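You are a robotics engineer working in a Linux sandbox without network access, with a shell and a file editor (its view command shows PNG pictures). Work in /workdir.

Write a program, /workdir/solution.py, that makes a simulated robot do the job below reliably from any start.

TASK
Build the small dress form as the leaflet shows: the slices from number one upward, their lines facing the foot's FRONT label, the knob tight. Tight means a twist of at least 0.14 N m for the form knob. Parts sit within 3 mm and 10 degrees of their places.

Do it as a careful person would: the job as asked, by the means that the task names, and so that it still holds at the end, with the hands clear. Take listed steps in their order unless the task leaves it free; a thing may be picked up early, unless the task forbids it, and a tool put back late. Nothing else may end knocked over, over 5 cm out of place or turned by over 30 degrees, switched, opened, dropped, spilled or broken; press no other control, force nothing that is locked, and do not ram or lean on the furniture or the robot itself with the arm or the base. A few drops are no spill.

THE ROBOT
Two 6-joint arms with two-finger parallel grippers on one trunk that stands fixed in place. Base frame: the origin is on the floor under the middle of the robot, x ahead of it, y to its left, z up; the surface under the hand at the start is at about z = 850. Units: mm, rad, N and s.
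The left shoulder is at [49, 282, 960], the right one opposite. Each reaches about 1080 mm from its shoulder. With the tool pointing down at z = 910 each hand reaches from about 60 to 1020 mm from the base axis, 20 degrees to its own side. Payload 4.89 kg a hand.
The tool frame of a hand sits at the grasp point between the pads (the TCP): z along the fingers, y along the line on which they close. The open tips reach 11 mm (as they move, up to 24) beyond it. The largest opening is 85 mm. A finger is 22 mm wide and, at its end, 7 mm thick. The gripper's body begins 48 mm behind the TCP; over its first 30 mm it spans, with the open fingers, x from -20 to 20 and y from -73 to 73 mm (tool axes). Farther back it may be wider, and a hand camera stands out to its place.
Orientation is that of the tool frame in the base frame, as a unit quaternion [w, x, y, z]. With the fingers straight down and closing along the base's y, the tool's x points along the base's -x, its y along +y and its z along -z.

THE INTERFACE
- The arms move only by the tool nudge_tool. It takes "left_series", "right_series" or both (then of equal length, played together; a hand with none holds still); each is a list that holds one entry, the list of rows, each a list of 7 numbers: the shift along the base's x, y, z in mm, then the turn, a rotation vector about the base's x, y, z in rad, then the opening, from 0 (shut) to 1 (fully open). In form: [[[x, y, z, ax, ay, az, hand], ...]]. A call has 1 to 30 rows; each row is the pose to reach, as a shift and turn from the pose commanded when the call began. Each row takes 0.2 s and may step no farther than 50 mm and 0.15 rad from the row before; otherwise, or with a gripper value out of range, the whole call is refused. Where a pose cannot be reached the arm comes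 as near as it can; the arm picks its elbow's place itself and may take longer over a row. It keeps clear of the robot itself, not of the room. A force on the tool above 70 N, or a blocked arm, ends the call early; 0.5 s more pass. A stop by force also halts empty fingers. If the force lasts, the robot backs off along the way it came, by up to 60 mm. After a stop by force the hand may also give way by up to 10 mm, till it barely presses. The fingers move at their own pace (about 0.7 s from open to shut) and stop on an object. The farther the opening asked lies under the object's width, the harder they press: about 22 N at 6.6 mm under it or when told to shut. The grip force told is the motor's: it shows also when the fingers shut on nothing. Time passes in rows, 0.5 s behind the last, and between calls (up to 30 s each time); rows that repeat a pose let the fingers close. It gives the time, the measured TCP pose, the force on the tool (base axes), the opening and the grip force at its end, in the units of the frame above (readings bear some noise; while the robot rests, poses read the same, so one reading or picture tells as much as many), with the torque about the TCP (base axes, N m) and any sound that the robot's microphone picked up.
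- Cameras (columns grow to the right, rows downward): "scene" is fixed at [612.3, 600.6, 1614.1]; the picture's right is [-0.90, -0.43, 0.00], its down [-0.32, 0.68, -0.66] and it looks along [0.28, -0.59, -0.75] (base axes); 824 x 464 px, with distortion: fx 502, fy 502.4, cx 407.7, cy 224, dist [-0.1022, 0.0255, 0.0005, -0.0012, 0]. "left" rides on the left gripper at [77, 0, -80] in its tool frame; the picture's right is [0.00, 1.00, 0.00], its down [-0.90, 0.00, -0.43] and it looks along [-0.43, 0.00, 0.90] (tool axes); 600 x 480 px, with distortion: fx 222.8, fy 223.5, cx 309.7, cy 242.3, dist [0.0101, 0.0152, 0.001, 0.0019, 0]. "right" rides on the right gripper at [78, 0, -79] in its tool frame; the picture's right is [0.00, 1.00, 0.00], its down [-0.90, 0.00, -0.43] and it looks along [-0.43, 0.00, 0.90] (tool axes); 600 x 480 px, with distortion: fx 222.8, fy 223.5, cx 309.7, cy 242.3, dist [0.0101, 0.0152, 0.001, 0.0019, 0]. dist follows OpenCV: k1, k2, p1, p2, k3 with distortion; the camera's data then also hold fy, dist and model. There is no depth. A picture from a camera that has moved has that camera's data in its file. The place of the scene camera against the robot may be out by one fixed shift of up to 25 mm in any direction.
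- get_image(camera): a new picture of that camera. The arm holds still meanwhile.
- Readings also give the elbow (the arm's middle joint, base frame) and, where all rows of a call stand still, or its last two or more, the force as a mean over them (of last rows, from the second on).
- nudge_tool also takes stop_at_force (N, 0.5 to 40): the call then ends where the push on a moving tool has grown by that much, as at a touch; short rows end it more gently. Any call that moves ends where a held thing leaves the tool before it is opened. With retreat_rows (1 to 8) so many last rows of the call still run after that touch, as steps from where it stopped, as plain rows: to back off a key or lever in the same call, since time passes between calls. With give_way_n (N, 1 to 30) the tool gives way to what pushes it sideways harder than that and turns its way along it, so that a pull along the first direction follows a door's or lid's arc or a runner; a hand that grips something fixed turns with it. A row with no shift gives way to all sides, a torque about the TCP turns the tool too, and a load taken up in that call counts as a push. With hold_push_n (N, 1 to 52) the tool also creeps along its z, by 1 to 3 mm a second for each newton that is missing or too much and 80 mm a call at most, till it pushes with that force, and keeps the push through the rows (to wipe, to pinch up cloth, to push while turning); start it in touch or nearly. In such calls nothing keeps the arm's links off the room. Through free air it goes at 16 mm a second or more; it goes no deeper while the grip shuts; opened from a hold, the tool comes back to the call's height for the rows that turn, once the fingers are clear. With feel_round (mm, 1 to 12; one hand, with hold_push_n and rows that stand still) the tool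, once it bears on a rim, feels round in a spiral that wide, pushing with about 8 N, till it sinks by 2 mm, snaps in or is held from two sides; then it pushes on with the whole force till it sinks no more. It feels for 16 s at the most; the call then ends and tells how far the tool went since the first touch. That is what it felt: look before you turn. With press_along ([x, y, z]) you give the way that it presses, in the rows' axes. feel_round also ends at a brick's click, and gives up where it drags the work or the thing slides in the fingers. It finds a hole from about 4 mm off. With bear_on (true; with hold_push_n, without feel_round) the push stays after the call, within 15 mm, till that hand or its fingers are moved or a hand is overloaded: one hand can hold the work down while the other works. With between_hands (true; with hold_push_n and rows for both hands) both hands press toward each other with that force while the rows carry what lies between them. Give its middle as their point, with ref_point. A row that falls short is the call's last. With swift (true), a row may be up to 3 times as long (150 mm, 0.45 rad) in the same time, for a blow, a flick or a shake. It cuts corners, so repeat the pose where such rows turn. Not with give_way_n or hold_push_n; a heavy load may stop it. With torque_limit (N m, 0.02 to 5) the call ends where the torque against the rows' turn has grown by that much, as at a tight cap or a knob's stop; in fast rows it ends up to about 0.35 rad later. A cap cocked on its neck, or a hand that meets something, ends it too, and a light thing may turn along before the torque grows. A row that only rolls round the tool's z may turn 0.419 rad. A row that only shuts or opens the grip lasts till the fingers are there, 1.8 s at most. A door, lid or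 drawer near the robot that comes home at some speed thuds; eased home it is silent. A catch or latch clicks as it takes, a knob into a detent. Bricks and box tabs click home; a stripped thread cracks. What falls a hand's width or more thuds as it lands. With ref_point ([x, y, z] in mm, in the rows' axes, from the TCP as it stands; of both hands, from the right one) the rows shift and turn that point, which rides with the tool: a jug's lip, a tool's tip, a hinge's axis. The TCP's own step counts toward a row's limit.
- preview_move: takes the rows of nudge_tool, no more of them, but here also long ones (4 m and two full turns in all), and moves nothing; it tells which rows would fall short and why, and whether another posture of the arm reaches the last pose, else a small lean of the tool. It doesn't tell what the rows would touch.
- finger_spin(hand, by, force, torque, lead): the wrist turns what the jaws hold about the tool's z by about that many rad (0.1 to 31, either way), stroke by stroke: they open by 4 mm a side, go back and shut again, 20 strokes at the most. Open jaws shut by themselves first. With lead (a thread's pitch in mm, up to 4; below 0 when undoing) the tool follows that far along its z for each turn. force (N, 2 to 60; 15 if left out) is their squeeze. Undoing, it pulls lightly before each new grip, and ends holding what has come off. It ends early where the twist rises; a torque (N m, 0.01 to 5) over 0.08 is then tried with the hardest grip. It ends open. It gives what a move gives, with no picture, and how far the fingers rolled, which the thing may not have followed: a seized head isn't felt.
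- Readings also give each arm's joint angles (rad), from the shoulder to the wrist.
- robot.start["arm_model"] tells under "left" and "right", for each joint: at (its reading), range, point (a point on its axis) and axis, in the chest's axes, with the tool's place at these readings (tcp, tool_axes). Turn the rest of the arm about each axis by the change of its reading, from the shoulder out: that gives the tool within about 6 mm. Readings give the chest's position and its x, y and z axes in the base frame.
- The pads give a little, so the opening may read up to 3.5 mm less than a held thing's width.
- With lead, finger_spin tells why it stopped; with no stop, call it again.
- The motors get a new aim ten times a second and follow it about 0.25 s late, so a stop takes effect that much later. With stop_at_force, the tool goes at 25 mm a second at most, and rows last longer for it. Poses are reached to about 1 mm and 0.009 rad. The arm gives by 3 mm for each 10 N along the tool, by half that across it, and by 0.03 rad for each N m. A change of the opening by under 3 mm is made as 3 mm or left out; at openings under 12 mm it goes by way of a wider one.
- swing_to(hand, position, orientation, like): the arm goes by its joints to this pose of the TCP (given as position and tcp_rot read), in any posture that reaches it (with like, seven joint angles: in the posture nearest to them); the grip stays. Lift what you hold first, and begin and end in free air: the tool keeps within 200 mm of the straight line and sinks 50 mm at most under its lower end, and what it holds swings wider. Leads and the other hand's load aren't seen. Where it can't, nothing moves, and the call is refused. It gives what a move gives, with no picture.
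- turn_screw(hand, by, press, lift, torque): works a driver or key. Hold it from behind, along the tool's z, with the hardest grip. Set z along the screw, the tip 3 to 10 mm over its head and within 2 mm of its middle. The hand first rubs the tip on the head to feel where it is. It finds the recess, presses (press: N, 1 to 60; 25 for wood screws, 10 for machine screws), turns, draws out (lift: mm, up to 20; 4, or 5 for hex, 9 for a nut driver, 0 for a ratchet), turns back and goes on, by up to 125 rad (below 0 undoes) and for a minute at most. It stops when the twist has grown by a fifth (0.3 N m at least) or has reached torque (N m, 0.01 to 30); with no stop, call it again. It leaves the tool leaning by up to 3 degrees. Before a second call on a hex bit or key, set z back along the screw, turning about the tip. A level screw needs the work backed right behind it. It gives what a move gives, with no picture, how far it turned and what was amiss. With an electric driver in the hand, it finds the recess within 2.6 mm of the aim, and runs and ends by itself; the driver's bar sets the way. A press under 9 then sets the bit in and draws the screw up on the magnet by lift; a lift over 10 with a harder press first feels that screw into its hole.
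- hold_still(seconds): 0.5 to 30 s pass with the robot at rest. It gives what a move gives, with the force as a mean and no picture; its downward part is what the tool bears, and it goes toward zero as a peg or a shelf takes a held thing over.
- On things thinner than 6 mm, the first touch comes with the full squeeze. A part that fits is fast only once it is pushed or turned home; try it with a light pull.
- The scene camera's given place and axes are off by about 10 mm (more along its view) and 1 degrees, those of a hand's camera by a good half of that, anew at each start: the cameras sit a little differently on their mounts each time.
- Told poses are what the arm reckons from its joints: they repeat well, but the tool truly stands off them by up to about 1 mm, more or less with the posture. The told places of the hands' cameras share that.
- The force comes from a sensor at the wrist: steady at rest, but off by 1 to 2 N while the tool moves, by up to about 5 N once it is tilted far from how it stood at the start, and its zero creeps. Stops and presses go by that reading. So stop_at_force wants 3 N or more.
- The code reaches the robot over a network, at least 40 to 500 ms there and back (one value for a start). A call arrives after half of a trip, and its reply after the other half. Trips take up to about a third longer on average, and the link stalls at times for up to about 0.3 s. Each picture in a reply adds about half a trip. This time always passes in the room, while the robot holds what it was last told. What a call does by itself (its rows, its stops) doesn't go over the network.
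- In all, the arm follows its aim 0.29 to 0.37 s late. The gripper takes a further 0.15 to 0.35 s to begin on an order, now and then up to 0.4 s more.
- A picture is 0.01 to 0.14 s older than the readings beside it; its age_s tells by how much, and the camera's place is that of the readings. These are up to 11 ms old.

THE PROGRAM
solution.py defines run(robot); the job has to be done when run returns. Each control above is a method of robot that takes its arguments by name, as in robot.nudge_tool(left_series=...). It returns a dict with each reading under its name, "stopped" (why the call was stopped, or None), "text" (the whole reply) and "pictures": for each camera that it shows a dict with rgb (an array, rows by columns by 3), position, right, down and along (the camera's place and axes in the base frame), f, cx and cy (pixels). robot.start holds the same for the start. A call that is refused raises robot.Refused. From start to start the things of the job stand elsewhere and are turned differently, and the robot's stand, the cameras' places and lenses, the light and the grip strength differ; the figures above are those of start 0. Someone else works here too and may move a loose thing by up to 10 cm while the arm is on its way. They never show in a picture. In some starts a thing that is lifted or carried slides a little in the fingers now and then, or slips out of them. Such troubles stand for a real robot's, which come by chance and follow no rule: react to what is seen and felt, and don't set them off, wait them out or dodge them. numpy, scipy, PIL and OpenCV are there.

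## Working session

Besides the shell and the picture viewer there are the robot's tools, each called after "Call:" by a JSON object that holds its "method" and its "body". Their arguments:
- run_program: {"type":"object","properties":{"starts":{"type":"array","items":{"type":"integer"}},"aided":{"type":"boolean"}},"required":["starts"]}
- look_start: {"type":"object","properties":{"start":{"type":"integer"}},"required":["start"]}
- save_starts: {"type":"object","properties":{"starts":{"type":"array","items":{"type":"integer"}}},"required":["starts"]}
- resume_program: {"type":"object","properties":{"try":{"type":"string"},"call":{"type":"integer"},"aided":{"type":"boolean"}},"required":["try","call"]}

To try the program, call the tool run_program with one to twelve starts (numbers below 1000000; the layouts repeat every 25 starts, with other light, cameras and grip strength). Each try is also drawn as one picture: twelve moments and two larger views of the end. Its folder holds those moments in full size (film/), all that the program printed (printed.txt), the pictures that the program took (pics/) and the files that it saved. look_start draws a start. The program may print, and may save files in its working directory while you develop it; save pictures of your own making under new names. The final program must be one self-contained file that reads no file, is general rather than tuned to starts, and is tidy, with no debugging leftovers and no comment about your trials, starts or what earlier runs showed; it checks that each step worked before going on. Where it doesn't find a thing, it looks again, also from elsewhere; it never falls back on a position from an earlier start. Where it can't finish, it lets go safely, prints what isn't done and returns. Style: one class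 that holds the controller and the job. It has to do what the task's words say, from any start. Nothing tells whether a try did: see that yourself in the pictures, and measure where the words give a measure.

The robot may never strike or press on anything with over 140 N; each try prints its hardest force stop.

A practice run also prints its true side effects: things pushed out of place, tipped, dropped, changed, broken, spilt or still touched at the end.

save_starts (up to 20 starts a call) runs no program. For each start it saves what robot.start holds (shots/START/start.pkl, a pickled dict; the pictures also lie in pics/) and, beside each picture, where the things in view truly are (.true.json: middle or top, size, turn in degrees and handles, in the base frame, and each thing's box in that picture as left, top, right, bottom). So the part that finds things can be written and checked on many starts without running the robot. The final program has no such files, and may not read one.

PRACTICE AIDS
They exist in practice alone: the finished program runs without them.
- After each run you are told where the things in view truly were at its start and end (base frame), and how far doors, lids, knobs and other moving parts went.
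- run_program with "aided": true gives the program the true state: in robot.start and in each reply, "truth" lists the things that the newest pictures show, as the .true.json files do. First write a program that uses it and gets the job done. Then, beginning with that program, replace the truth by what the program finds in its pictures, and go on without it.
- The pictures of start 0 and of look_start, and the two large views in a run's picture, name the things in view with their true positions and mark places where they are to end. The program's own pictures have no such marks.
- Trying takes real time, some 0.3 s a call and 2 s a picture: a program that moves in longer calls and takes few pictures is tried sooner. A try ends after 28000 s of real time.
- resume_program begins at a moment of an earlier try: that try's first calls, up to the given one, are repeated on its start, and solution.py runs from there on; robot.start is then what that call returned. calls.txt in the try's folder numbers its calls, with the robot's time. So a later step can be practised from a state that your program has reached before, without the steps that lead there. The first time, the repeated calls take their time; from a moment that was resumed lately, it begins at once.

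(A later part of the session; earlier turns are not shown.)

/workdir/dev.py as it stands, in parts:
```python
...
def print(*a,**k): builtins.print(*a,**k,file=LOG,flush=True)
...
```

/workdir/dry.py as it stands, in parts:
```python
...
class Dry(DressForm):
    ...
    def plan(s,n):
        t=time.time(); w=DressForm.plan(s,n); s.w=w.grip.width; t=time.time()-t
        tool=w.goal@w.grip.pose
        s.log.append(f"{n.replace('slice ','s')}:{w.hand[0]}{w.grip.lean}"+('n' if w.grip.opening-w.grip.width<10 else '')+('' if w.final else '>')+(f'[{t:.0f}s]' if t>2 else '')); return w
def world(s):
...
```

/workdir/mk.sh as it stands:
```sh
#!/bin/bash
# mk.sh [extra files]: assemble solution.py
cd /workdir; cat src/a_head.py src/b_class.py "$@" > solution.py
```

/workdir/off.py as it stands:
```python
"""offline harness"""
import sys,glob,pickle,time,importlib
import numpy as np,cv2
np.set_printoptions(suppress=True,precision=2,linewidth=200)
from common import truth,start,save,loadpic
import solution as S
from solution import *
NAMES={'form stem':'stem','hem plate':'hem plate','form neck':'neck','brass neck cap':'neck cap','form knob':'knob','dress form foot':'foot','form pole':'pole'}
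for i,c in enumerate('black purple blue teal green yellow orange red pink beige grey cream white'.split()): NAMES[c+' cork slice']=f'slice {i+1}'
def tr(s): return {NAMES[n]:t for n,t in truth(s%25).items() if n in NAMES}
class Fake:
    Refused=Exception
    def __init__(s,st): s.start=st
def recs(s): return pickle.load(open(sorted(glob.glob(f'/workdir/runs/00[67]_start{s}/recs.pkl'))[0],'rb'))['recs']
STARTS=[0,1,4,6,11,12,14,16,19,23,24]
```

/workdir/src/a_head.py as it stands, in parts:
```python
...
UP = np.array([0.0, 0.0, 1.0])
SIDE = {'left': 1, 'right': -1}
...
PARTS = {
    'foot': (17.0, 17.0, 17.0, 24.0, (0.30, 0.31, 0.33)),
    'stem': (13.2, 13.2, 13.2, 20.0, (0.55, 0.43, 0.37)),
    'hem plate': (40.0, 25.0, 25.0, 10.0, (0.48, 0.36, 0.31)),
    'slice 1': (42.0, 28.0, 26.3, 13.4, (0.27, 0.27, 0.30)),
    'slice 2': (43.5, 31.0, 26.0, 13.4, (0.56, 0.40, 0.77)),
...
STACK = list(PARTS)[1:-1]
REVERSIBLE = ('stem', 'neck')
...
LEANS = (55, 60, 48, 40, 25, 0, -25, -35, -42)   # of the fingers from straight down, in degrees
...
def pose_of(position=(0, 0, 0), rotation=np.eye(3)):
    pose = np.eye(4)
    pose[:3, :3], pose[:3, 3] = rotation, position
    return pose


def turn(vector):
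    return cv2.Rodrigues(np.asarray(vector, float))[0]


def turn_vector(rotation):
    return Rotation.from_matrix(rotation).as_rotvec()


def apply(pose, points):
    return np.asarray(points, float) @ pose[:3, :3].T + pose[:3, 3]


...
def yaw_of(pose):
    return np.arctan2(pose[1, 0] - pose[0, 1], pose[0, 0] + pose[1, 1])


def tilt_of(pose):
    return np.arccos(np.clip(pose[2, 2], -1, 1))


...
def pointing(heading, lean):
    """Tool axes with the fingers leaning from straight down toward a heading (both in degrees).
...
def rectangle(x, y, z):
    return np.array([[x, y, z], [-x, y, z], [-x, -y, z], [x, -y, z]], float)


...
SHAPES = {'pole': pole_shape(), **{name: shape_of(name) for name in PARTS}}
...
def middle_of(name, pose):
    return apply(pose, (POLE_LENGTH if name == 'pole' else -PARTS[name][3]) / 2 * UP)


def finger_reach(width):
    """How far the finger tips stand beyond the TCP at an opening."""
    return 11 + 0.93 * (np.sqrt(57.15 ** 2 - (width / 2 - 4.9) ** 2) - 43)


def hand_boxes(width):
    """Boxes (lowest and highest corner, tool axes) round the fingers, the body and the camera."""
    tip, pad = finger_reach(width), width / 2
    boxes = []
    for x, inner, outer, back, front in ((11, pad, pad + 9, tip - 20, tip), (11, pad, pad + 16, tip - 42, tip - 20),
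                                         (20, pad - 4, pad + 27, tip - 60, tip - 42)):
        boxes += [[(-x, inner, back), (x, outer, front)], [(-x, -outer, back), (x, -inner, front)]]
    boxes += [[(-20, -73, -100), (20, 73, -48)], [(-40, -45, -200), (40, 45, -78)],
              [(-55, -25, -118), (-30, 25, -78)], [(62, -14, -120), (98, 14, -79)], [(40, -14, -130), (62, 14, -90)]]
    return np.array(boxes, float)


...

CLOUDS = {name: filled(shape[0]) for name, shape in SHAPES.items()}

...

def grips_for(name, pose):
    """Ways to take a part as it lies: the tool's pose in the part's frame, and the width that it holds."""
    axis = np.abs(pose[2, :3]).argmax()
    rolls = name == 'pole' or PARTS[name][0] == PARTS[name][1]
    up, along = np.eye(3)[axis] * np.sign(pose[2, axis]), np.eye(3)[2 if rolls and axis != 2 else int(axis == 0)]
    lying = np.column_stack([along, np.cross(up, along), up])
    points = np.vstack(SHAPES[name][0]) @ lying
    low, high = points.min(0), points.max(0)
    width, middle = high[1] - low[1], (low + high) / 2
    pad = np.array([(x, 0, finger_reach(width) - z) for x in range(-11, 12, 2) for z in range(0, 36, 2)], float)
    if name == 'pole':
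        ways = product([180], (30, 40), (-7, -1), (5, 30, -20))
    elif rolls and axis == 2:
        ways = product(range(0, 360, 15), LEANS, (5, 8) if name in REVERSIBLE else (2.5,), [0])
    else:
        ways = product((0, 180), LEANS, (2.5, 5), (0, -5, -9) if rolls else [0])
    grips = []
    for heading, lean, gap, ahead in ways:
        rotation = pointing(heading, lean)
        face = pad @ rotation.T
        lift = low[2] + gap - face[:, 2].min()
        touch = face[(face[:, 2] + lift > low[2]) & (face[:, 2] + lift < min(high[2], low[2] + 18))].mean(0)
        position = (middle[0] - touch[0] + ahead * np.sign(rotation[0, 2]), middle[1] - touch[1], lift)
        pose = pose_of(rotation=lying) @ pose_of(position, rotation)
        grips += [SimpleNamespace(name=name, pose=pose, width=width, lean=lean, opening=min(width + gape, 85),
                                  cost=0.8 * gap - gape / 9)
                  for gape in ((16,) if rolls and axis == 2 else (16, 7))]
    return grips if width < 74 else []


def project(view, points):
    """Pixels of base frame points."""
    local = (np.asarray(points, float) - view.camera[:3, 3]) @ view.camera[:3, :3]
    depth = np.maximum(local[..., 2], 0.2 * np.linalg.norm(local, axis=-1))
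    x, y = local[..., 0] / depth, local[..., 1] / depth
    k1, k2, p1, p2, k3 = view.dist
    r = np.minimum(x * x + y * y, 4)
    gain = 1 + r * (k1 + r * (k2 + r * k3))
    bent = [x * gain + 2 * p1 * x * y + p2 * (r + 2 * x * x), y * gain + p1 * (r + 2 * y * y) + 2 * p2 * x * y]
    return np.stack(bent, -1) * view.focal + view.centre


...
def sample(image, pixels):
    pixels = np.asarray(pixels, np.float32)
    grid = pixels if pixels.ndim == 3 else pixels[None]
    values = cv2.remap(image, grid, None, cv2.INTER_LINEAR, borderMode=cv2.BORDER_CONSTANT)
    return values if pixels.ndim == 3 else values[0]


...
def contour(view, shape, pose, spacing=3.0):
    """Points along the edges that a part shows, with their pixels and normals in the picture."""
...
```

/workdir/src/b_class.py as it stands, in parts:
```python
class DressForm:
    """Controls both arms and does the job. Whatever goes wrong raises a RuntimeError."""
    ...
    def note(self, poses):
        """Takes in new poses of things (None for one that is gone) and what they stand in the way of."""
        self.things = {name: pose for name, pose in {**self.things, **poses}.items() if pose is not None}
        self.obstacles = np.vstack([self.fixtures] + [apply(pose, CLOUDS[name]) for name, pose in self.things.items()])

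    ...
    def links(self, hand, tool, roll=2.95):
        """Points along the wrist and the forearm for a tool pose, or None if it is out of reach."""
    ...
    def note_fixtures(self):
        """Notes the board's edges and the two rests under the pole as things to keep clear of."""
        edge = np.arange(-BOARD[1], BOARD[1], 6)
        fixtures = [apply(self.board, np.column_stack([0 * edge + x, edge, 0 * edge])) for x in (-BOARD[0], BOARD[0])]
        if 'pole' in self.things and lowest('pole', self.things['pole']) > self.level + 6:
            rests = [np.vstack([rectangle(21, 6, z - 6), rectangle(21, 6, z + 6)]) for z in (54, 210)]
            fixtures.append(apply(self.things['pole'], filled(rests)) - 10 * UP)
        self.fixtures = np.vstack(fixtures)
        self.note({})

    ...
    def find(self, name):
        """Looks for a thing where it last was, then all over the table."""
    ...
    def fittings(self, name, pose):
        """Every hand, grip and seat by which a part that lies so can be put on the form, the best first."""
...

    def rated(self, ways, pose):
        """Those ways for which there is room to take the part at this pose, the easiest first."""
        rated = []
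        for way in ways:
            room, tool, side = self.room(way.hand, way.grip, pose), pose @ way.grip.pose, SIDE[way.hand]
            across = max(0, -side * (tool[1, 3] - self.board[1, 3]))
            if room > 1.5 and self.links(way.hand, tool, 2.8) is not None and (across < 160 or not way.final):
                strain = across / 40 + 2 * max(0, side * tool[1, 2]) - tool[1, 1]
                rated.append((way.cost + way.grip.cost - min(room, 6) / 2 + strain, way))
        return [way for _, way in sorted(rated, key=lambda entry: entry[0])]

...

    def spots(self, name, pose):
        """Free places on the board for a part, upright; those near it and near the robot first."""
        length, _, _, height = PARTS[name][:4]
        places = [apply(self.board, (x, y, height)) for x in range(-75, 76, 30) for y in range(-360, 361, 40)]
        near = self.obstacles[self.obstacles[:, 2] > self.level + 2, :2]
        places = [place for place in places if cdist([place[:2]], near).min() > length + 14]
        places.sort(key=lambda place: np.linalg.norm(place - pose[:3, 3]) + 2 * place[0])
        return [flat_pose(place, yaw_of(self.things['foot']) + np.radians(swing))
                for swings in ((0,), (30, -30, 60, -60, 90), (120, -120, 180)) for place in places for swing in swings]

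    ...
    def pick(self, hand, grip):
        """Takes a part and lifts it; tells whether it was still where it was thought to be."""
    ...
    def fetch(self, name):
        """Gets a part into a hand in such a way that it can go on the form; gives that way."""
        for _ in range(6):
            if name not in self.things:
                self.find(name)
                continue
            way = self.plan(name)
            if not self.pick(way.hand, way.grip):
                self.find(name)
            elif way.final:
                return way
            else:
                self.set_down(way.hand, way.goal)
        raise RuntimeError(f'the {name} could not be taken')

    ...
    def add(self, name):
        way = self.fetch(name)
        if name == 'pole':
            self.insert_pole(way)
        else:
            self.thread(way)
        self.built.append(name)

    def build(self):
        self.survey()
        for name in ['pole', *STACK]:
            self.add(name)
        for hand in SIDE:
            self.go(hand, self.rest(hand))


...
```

View /workdir/pics/a.png

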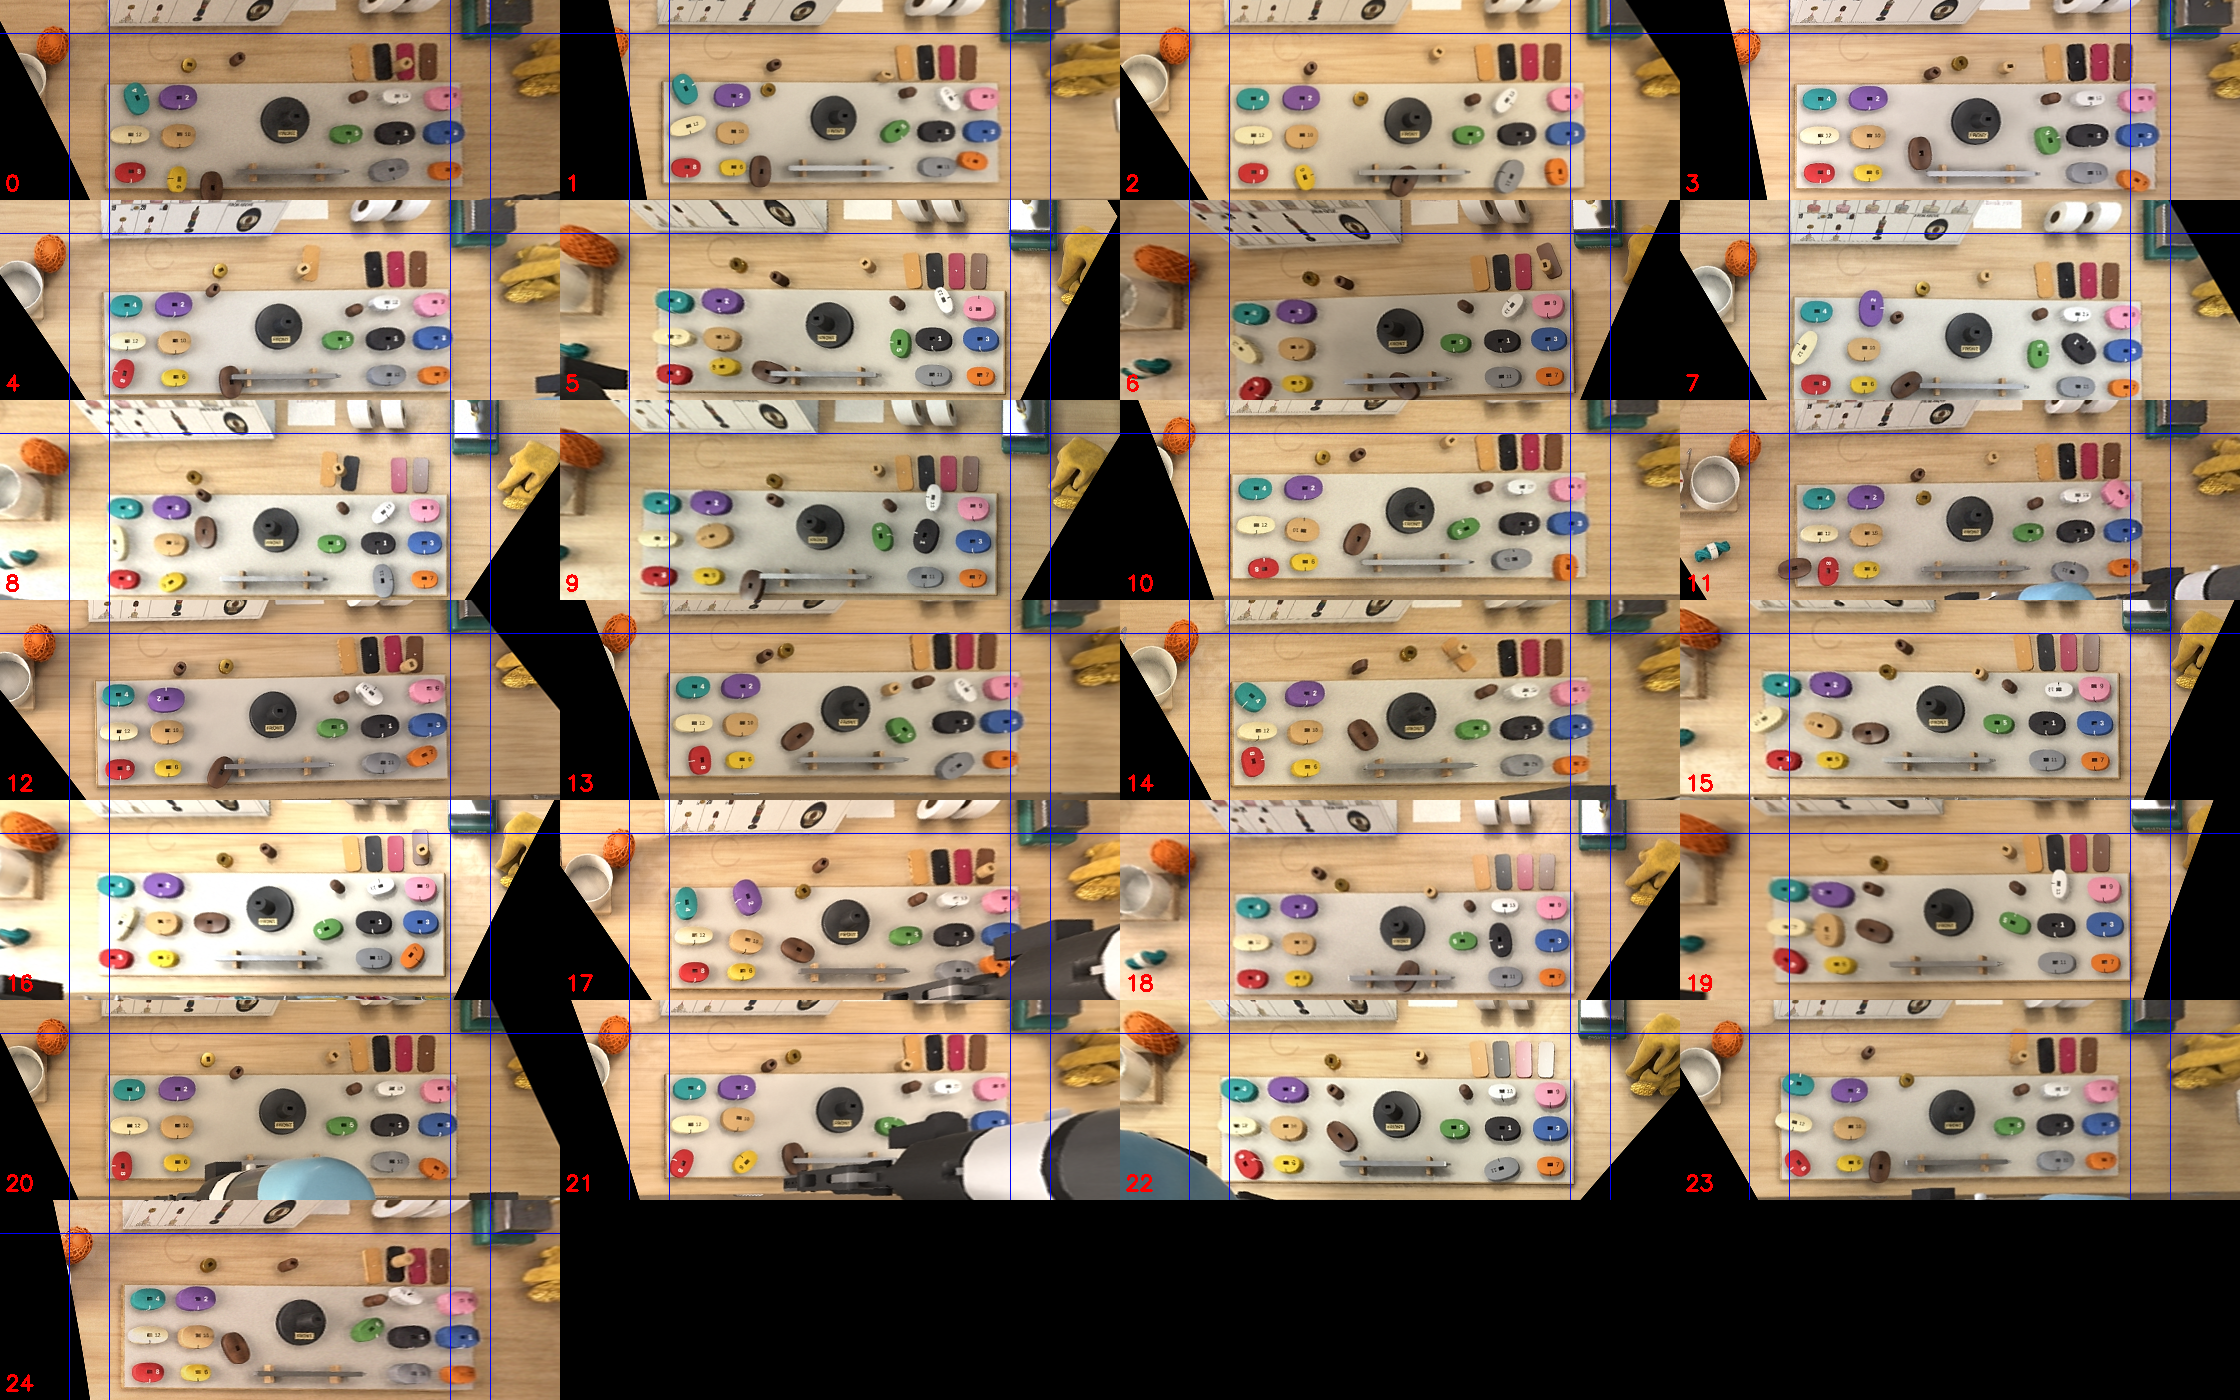

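```bash
cd /workdir && python3 - <<'E'
s=open('src/a_head.py').read()
a=s.index("def grips_for("); b=s.index("def project(view")
s=s[:a]+'''def grips_for(name, pose):
    """Ways to take a part as it lies, each with the tool's pose in the part's frame."""
    axis = np.abs(pose[2, :3]).argmax()
    rolls = name == 'pole' or PARTS[name][0] == PARTS[name][1]
    up, along = np.eye(3)[axis] * np.sign(pose[2, axis]), np.eye(3)[2 if rolls and axis != 2 else int(axis == 0)]
    lying = np.column_stack([along, np.cross(up, along), up])
    points = np.vstack(SHAPES[name][0]) @ lying
    low, high = points.min(0), points.max(0)
    if name == 'pole':
        ways = product([180], (30, 40), (-7, -1), (0, 25, -25), (16, 7))
    elif rolls and axis == 2:
        ways = product(range(0, 360, 15), LEANS, (5, 8) if name in REVERSIBLE else [2.5], [0], [16])
    elif rolls:
        ways = product((0, 180), LEANS, (2.5, 5), (0, -5, -9), [16])
    else:
        ways = product((0, 180, 90, 270), LEANS, (2.5, 5), (0, -10, 10), (16, 7))
    grips = []
    for heading, lean, gap, ahead, gape in ways:
        rotation = pointing(heading, lean)
        width = np.ptp(points @ rotation[:, 1])
        pad = PAD @ rotation.T + finger_reach(width) * rotation[:, 2]
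        lift = low[2] + gap - pad[:, 2].min()
        touch = pad[(pad[:, 2] + lift > low[2]) & (pad[:, 2] + lift < min(high[2], low[2] + 18))].mean(0)
        position = (low + high) / 2 - touch + ahead * np.copysign(1, lean) * pointing(heading, 0)[:, 0]
        if width + gape < 88:
            grips.append(SimpleNamespace(
                name=name, pose=pose_of(rotation=lying) @ pose_of((*position[:2], lift), rotation), width=width, lean=lean,
                opening=min(width + gape, 85), cost=0.8 * gap - gape / 9 + abs(ahead) / 4 + width / 4))
    return grips


'''+s[b:]
s=s.replace("CLOUDS = {","PAD = np.array(list(product(range(-11, 12, 2), [0.0], range(-34, 1, 2))))      # from the middle of a finger's tip\nCLOUDS = {")
s=s.replace("((11, pad, pad + 9, tip - 20, tip), (11, pad, pad + 16, tip - 42, tip - 20),\n                                         (20,","((11, pad, pad + 8, tip - 20, tip), (11, pad, pad + 16, tip - 42, tip - 20),\n                                         (20,")
open('src/a_head.py','w').write(s)
s=open('src/b_class.py').read()
s=s.replace("rectangle(21, 6, z - 6), rectangle(21, 6, z + 6)]) for z in (54, 210)","rectangle(20, 6, z - 5), rectangle(20, 6, z + 5)]) for z in (54, 210)")
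a=s.index("    def rated("); b=s.index("    def spots(")
s=s[:a]+'''    def effort(self, way, pose):
        """How awkward it is to take a part at this pose in some way; infinite if there is no room for it."""
        tool, side = pose @ way.grip.pose, SIDE[way.hand]
        across = max(0, -side * (tool[1, 3] - self.board[1, 3]))
        if way.final and across > 160 or self.links(way.hand, tool, 2.8) is None:
            return np.inf
        room = self.room(way.hand, way.grip, pose)
        strain = across / 40 + 2 * max(0, side * tool[1, 2]) - tool[1, 1]
        return way.cost + way.grip.cost - min(room, 6) / 2 + strain if room > 1.5 else np.inf

    def easiest(self, ways, pose):
        efforts = np.array([self.effort(way, pose) for way in ways])
        return [ways[i] for i in efforts.argsort() if efforts[i] < np.inf]

    def staging(self, name):
        """A way to bring a part to a free spot from which it can go on the form, or None."""
        pose = self.things[name]
        takes = self.easiest([SimpleNamespace(hand=hand, grip=grip, cost=abs(grip.lean - 20) / 20, final=False)
                              for hand, grip in product(SIDE, grips_for(name, pose))], pose)[:60]
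        onward = sorted(self.fittings(name, np.eye(4)), key=lambda way: way.cost + way.grip.cost) if takes else []
        onward = [way for way in onward if way.grip.cost < onward[0].grip.cost + 1]
        self.note({name: None})
        found = next((SimpleNamespace(**vars(way), goal=goal) for goal in self.spots(name, pose)
                      if any(self.effort(way, goal) < np.inf for way in onward)
                      for way in takes if self.effort(way, goal) < np.inf), None)
        self.note({name: pose})
        return found

    def plan(self, name):
        """The next way to handle something so that this part gets on the form: the part itself, straight
        there or by way of a free spot, or else a neighbour that is in the way."""
        pose = self.things[name]
        if name in REVERSIBLE and pose[:3, 2] @ (1, -0.5 * np.sign(pose[1, 3] - self.board[1, 3]), -2) > 0:
            self.note({name: (pose := pose @ pose_of(-PARTS[name][3] * UP, turn((np.pi, 0, 0))))})
        for way in self.easiest(self.fittings(name, pose), pose):
            return way
        gaps = {other: cdist(apply(pose, CLOUDS[name]), apply(place, CLOUDS[other])).min()
                for other, place in self.things.items() if other not in ('foot', 'pole', *self.built)}
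        for other in sorted(gaps, key=gaps.get):
            if gaps[other] < 30 and (way := self.staging(other)):
                return way
        raise RuntimeError(f'the {name} lies where no hand can take it')

'''+s[b:]
s=s.replace("            if not self.pick(way.hand, way.grip):\n                self.find(name)","            if not self.pick(way.hand, way.grip):\n                self.find(way.grip.name)")
open('src/b_class.py','w').write(s)
s=open('dry.py').read()
s=s.replace("{n.replace('slice ','s')}","{w.grip.name.replace('slice ','s')}")
open('dry.py','w').write(s)
E
./mk.sh; export OMP_NUM_THREADS=1 OPENBLAS_NUM_THREADS=1; timeout 570 python3 dry.py
```

```text
0 12s 336c views16 pole:r30 (route 4 1s) hem plate:l48n s4:l0> s6:l25> neck:r55 (route 3 1s) neck cap:l55 knob:r-42 views9
1 12s 341c views16 pole:r30 hem plate:l48n (route 3 1s) s5:r25> s12:l25> s13:r0> neck:r55 neck cap:l55 knob:r-42 views9
2 11s 330c views16 pole:r30 hem plate:r55 s4:l48 s8:l48 s11:r25> s12:l48 s13:r25> neck:r55 neck cap:l55 knob:r-42 views9
3 13s 348c views16 pole:r30 stem:l25> hem plate:r55 s5:r25>[2s] s7:r48 neck:r25> neck:r55 neck cap:l55 knob:r-42 views10
4 9s 321c views16 pole:r30 stem:l0> hem plate:l55 neck:r55 neck cap:l55 knob:r-42 views10
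5 12s 331c views16 pole:r30 hem plate:l55 s5:r0> s6:l55n (route 3 1s) s13:r0> neck:r55 neck cap:l55 knob:r-42 views8
6 12s 327c views16 pole:r30 hem plate:l55 (route 2 1s) neck:r25> neck:r55 neck cap:l48 knob:r-42 views10
7 10s 339c views16 pole:r30 hem plate:l55 s1:r0> s1:l55 s2:l0> s5:r25> s12:l48 neck:r48 neck cap:l55 knob:r-42 views10
8 16s 386c views16 pole:r30 hem plate:l55n (route 2 2s) s2:l25> s2:r55 s4:l25> s4:r55 s6:l0> s6:l60 s8:l25> s8:l60 s9:r48 s10:l60 s11:r48 s12:l0> s12:l60 s13:r0> neck:r55 neck cap:r40> neck cap:l55 knob:r-42 views9
9 11s 341c views16 pole:r30 hem plate:r55 s1:r0> s5:l55 s10:l25> s13:r0> neck:r48 neck cap:l55 knob:r-42 views8
10 13s 334c views16 pole:r30 hem plate:r55 (route 2 1s) s5:r25> s10:l48 neck:r25> neck:r55 neck cap:l55 knob:r-42 views10
11 11s 336c views16 pole:r30 hem plate:l55 s8:l25> s9:r48 s11:r48 neck:r25> neck:r55 neck cap:l55 knob:r-42 views10
12 11s 350c views16 pole:r30 stem:l25> hem plate:r55 s2:l25> s13:r0> neck:r55 neck cap:l-25> neck cap:l55 knob:r-42 views9
13 8s 317c views16 pole:r30 hem plate:l55 s8:l48 s13:r0> neck:r55 neck cap:l55 knob:r-42 views8
14 11s 340c views16 pole:r30 stem:l-35> hem plate:l55 s4:l0> s8:l25> neck:r55 neck cap:r55 knob:r-42 views8
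15 9s 314c views16 pole:r30 (route 3 2s) hem plate:l55 s13:r48 neck:r55 neck cap:l55 knob:r-42 views10
16 13s 342c views16 pole:r30 hem plate:l55 s5:r25> s12:l48 s13:r25> neck:r55 (route 3 1s) neck cap:l25> neck cap:l55 knob:r-42 views10
17 10s 340c views16 pole:r30 stem:l25> hem plate:l55 s2:l0> s4:l0> s7:r48 neck:r55 neck cap:l55 knob:r-42 views10
18 11s 354c views16 pole:r30 stem:l-25> hem plate:r55 s1:r0> s5:r25> neck:r-25> neck:r55 neck cap:r55 knob:r-42 views9
19 11s 334c views16 pole:r30 hem plate:l55 s2:l48 s5:r0> s10:l25n> s13:r0> neck:r55 neck cap:l55 knob:r-42 views8
20 11s 323c views16 pole:r30 stem:r55 (route 2 1s) hem plate:l55 neck:r55 neck cap:l25> (route 2 2s) neck cap:l55 knob:r-42 views10
21 11s 333c views16 pole:r30 hem plate:l48 s5:r25> neck:r55 neck cap:l25> neck cap:l55 knob:r-42 views10
22 15s 319c views16 pole:r30 stem:r55 (route 5 4s) (route 5 3s) hem plate:l55 neck:r55 neck cap:l55 knob:r-42 views10
23 9s 318c views16 pole:r30 stem:l-25> hem plate:l55n (route 3 1s) neck:r55 neck cap:l55 knob:r-42 views9
24 10s 321c views16 pole:r30 hem plate:l55 s13:r0> neck:r48 (route 3 1s) neck cap:l55 knob:r-42 views10
```

```bash
cd /workdir && cat > src/z_dev.py <<'E'


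# ---- development only ----
import sys, pickle, time, traceback, base64, zlib
np.set_printoptions(suppress=True, precision=1, linewidth=250)
LOG = open('log.txt', 'w'); CROPS = []; CALLS = [0]
def log(*a): print(*a, file=LOG, flush=True)
class Proxy:
    def __init__(s, r): s.r = r; s.start = r.start; s.Refused = r.Refused
    def __getattr__(s, n):
        def call(**k):
            r = getattr(s.r, n)(**k); CALLS[0] += 1
            if n == 'get_image': log(f'  #{CALLS[0]} pic', k['camera']); return r
            f = sys._getframe(1); who = []
            while f and len(who) < 3:
                if f.f_code.co_name not in ('play', 'move', '<genexpr>', 'wrapped'): who.append(f.f_code.co_name)
                f = f.f_back
            extra = ' | '.join(l for l in r['text'].split('\n') if l and not l.startswith(('left_', 'right_', 'time_s', 'chest', 'hardest', 'stops so')) and 'joints allow' not in l)
            for h in SIDE:
                if h + '_series' in k or n != 'nudge_tool':
                    log(f'  #{CALLS[0]} {r["time_s"]:.0f}s', '<'.join(who), h[0], np.array(r[h + '_position']), 'F', np.array(r.get(h + '_mean force', r[h + '_force'])), 'T', np.round(r[h + '_ft_torque'], 2).tolist(), 'w', r[h + '_width'], extra[:260])
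            return r
        return call
_fit = fit
def fit(shape, pose, views, *a, **k):
    out = _fit(shape, pose, views, *a, **k); who = sys._getframe(1).f_code.co_name
    if hasattr(DressForm, who):
        log(f'    fit {who} share {out[1]:.2f} at', out[0][:3, 3], 'moved', out[0][:3, 3] - pose[:3, 3], 'turn', np.degrees(turn_vector(out[0][:3, :3] @ pose[:3, :3].T)))
        for v in views:
            px = contour(v, shape, out[0])[1]; ok = sample(v.free, px) > 0; q = px[ok] if ok.any() else px
            c = (q.min(0) + q.max(0)) / 2; z = min(5, 200 / (np.ptp(q, axis=0).max() + 20))
            M = np.array([[z, 0, 100 - z * c[0]], [0, z, 100 - z * c[1]]])
            im = cv2.warpAffine(v.image, M, (200, 200), flags=cv2.INTER_CUBIC).clip(0, 255).astype(np.uint8)
            for p in q: im[tuple(np.clip((M @ [*p, 1]).round().astype(int), 0, 199)[::-1])] = (0, 255, 0)
            cv2.putText(im, f'{CALLS[0]} {who[-5:]} {out[1]:.2f}', (2, 12), 0, 0.45, (255, 0, 0), 1); CROPS.append(im)
    return out
def _wrap(name, after=None):
    inner = getattr(DressForm, name)
    def wrapped(self, *a, **k):
        if name == 'add':
            pickle.dump({k: v for k, v in vars(self).items() if k not in ('robot', 'reading', 'obstacles')}, open(f'state_{CALLS[0]}.pkl', 'wb'))
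        if name != 'plan': log(f'== {name}', *[x for x in a if isinstance(x, str)], f'#{CALLS[0]} real {time.time() - T0:.0f}s')
        try: out = inner(self, *a, **k)
        except RuntimeError as e:
            if not hasattr(e, 'told'): e.told = 1; log('!! TROUBLE', e, f'#{CALLS[0]}')
            raise
        if after: after(self, out, *a)
        return out
    setattr(DressForm, name, wrapped)
def _show(n, p): return f'{n} {middle_of(n, p)} yaw {np.degrees(yaw_of(p)):.0f} tilt {np.degrees(tilt_of(p)):.0f}'
_wrap('add'); _wrap('find', lambda s, o, n: log('  found', _show(n, s.things[n]) if n in s.things else None))
_wrap('survey', lambda s, o: log('board', s.board[:3, 3], 'offset', s.offset, *['\n   ' + _show(n, p) for n, p in s.things.items()]))
_wrap('plan', lambda s, w, n: log('  plan', w.grip.name, w.hand, 'lean', w.grip.lean, 'open', w.grip.opening, 'final' if w.final else f'stage {w.goal[:3, 3]}'))
STATE = None
def run(robot):
    global T0
    T0 = time.time(); job = DressForm(Proxy(robot))
    try:
        if STATE:
            vars(job).update(pickle.loads(zlib.decompress(base64.b64decode(STATE[1])))); CALLS[0] = STATE[0]; job.note({})
            job.survey = lambda: None
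        main(job)
    except Exception:
        log(traceback.format_exc()); print(traceback.format_exc()[-400:])
    finally:
        ims = CROPS + [np.zeros((200, 200, 3), np.uint8)] * (-len(CROPS) % 10)
        if ims: cv2.imwrite('fits.png', np.vstack([np.hstack(ims[i:i + 10]) for i in range(0, len(ims), 10)])[..., ::-1])
        print('calls', CALLS[0], 'real', round(time.time() - T0), 'built', len(job.built))
def main(job): job.build()
E
cat > st.py <<'E'
# st.py runs/DIR/state_N.pkl  -> prints a snippet that restores this state
import sys,zlib,base64,re
n=int(re.findall(r'state_(\d+)',sys.argv[1])[0])
print(f"STATE = ({n}, {base64.b64encode(zlib.compress(open(sys.argv[1],'rb').read()))!r})")
E
sed -i "s/        for name in \['pole', \*STACK\]:\n            self.add/XX/" src/b_class.py
python3 - <<'E'
s=open('/workdir/src/b_class.py').read()
s=s.replace("        for name in ['pole', *STACK]:\n            self.add(name)","        for name in ['pole', *STACK][len(self.built):]:\n            self.add(name)")
open('/workdir/src/b_class.py','w').write(s)
E
./mk.sh src/z_dev.py
```

```text
(no output)
```

Call:
{"method": "run_program", "body": {"starts": [4]}}

```text
start 4: the program ran to its end; ended at 193 s after 82 calls; force stops 0; side effects: form stem is still touched; picture: runs/017_start4/film.png
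truly, at the start (base frame, mm): form pole middle [679.0, -36.0, 875.0], turned 0.0 degrees; form stem middle [893.0, 133.0, 869.0], turned 164.0 degrees; hem plate middle [669.0, 92.0, 864.0], turned -174.0 degrees; black cork slice middle [771.0, -288.0, 865.0], turned -90.0 degrees; purple cork slice middle [861.0, 228.0, 865.0], turned -90.0 degrees; blue cork slice middle [772.0, -404.0, 865.0], turned -90.0 degrees; teal cork slice middle [858.0, 344.0, 865.0], turned -90.0 degrees; green cork slice middle [769.0, -172.0, 865.0], turned -90.0 degrees; yellow cork slice middle [680.0, 228.0, 865.0], turned -90.0 degrees; orange cork slice middle [680.0, -404.0, 865.0], turned -90.0 degrees; red cork slice middle [693.0, 354.0, 865.0], turned 164.0 degrees; pink cork slice middle [853.0, -404.0, 865.0], turned -90.0 degrees; beige cork slice middle [767.0, 228.0, 865.0], turned -90.0 degrees; grey cork slice middle [682.0, -288.0, 865.0], turned -90.0 degrees; cream cork slice middle [771.0, 344.0, 865.0], turned -90.0 degrees; white cork slice middle [858.0, -288.0, 865.0], turned -90.0 degrees
truly, at the end (base frame, mm): form pole middle [803.0, -31.0, 1001.0], turned 89.0 degrees; form stem middle [804.0, -31.0, 903.0], turned 89.0 degrees; hem plate middle [669.0, 92.0, 864.0], turned -174.0 degrees; black cork slice middle [771.0, -288.0, 865.0], turned -90.0 degrees; purple cork slice middle [861.0, 228.0, 865.0], turned -90.0 degrees; blue cork slice middle [772.0, -404.0, 865.0], turned -90.0 degrees; teal cork slice middle [858.0, 344.0, 865.0], turned -90.0 degrees; green cork slice middle [769.0, -172.0, 865.0], turned -90.0 degrees; yellow cork slice middle [680.0, 228.0, 865.0], turned -90.0 degrees; orange cork slice middle [680.0, -404.0,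 865.0], turned -90.0 degrees; red cork slice middle [693.0, 354.0, 865.0], turned 164.0 degrees; pink cork slice middle [853.0, -404.0, 865.0], turned -90.0 degrees; beige cork slice middle [767.0, 228.0, 865.0], turned -90.0 degrees; grey cork slice middle [682.0, -288.0, 865.0], turned -90.0 degrees; cream cork slice middle [771.0, 344.0, 865.0], turned -90.0 degrees; white cork slice middle [858.0, -288.0, 865.0], turned -90.0 degrees
, line 1216, in build
    self.add(name)
    ~~~~~~~~^^^^^^
  File "solution.py", line 1265, in wrapped
    try: out = inner(self, *a, **k)
               ~~~~~^^^^^^^^^^^^^^^
  File "solution.py", line 1210, in add
    self.thread(way)
    ~~~~~~~~~~~^^^^^
  File "solution.py", line 1202, in thread
    raise RuntimeError(f'the {name} sticks on the pole')
RuntimeError: the stem sticks on the pole

calls 82 real 314 built 1
```

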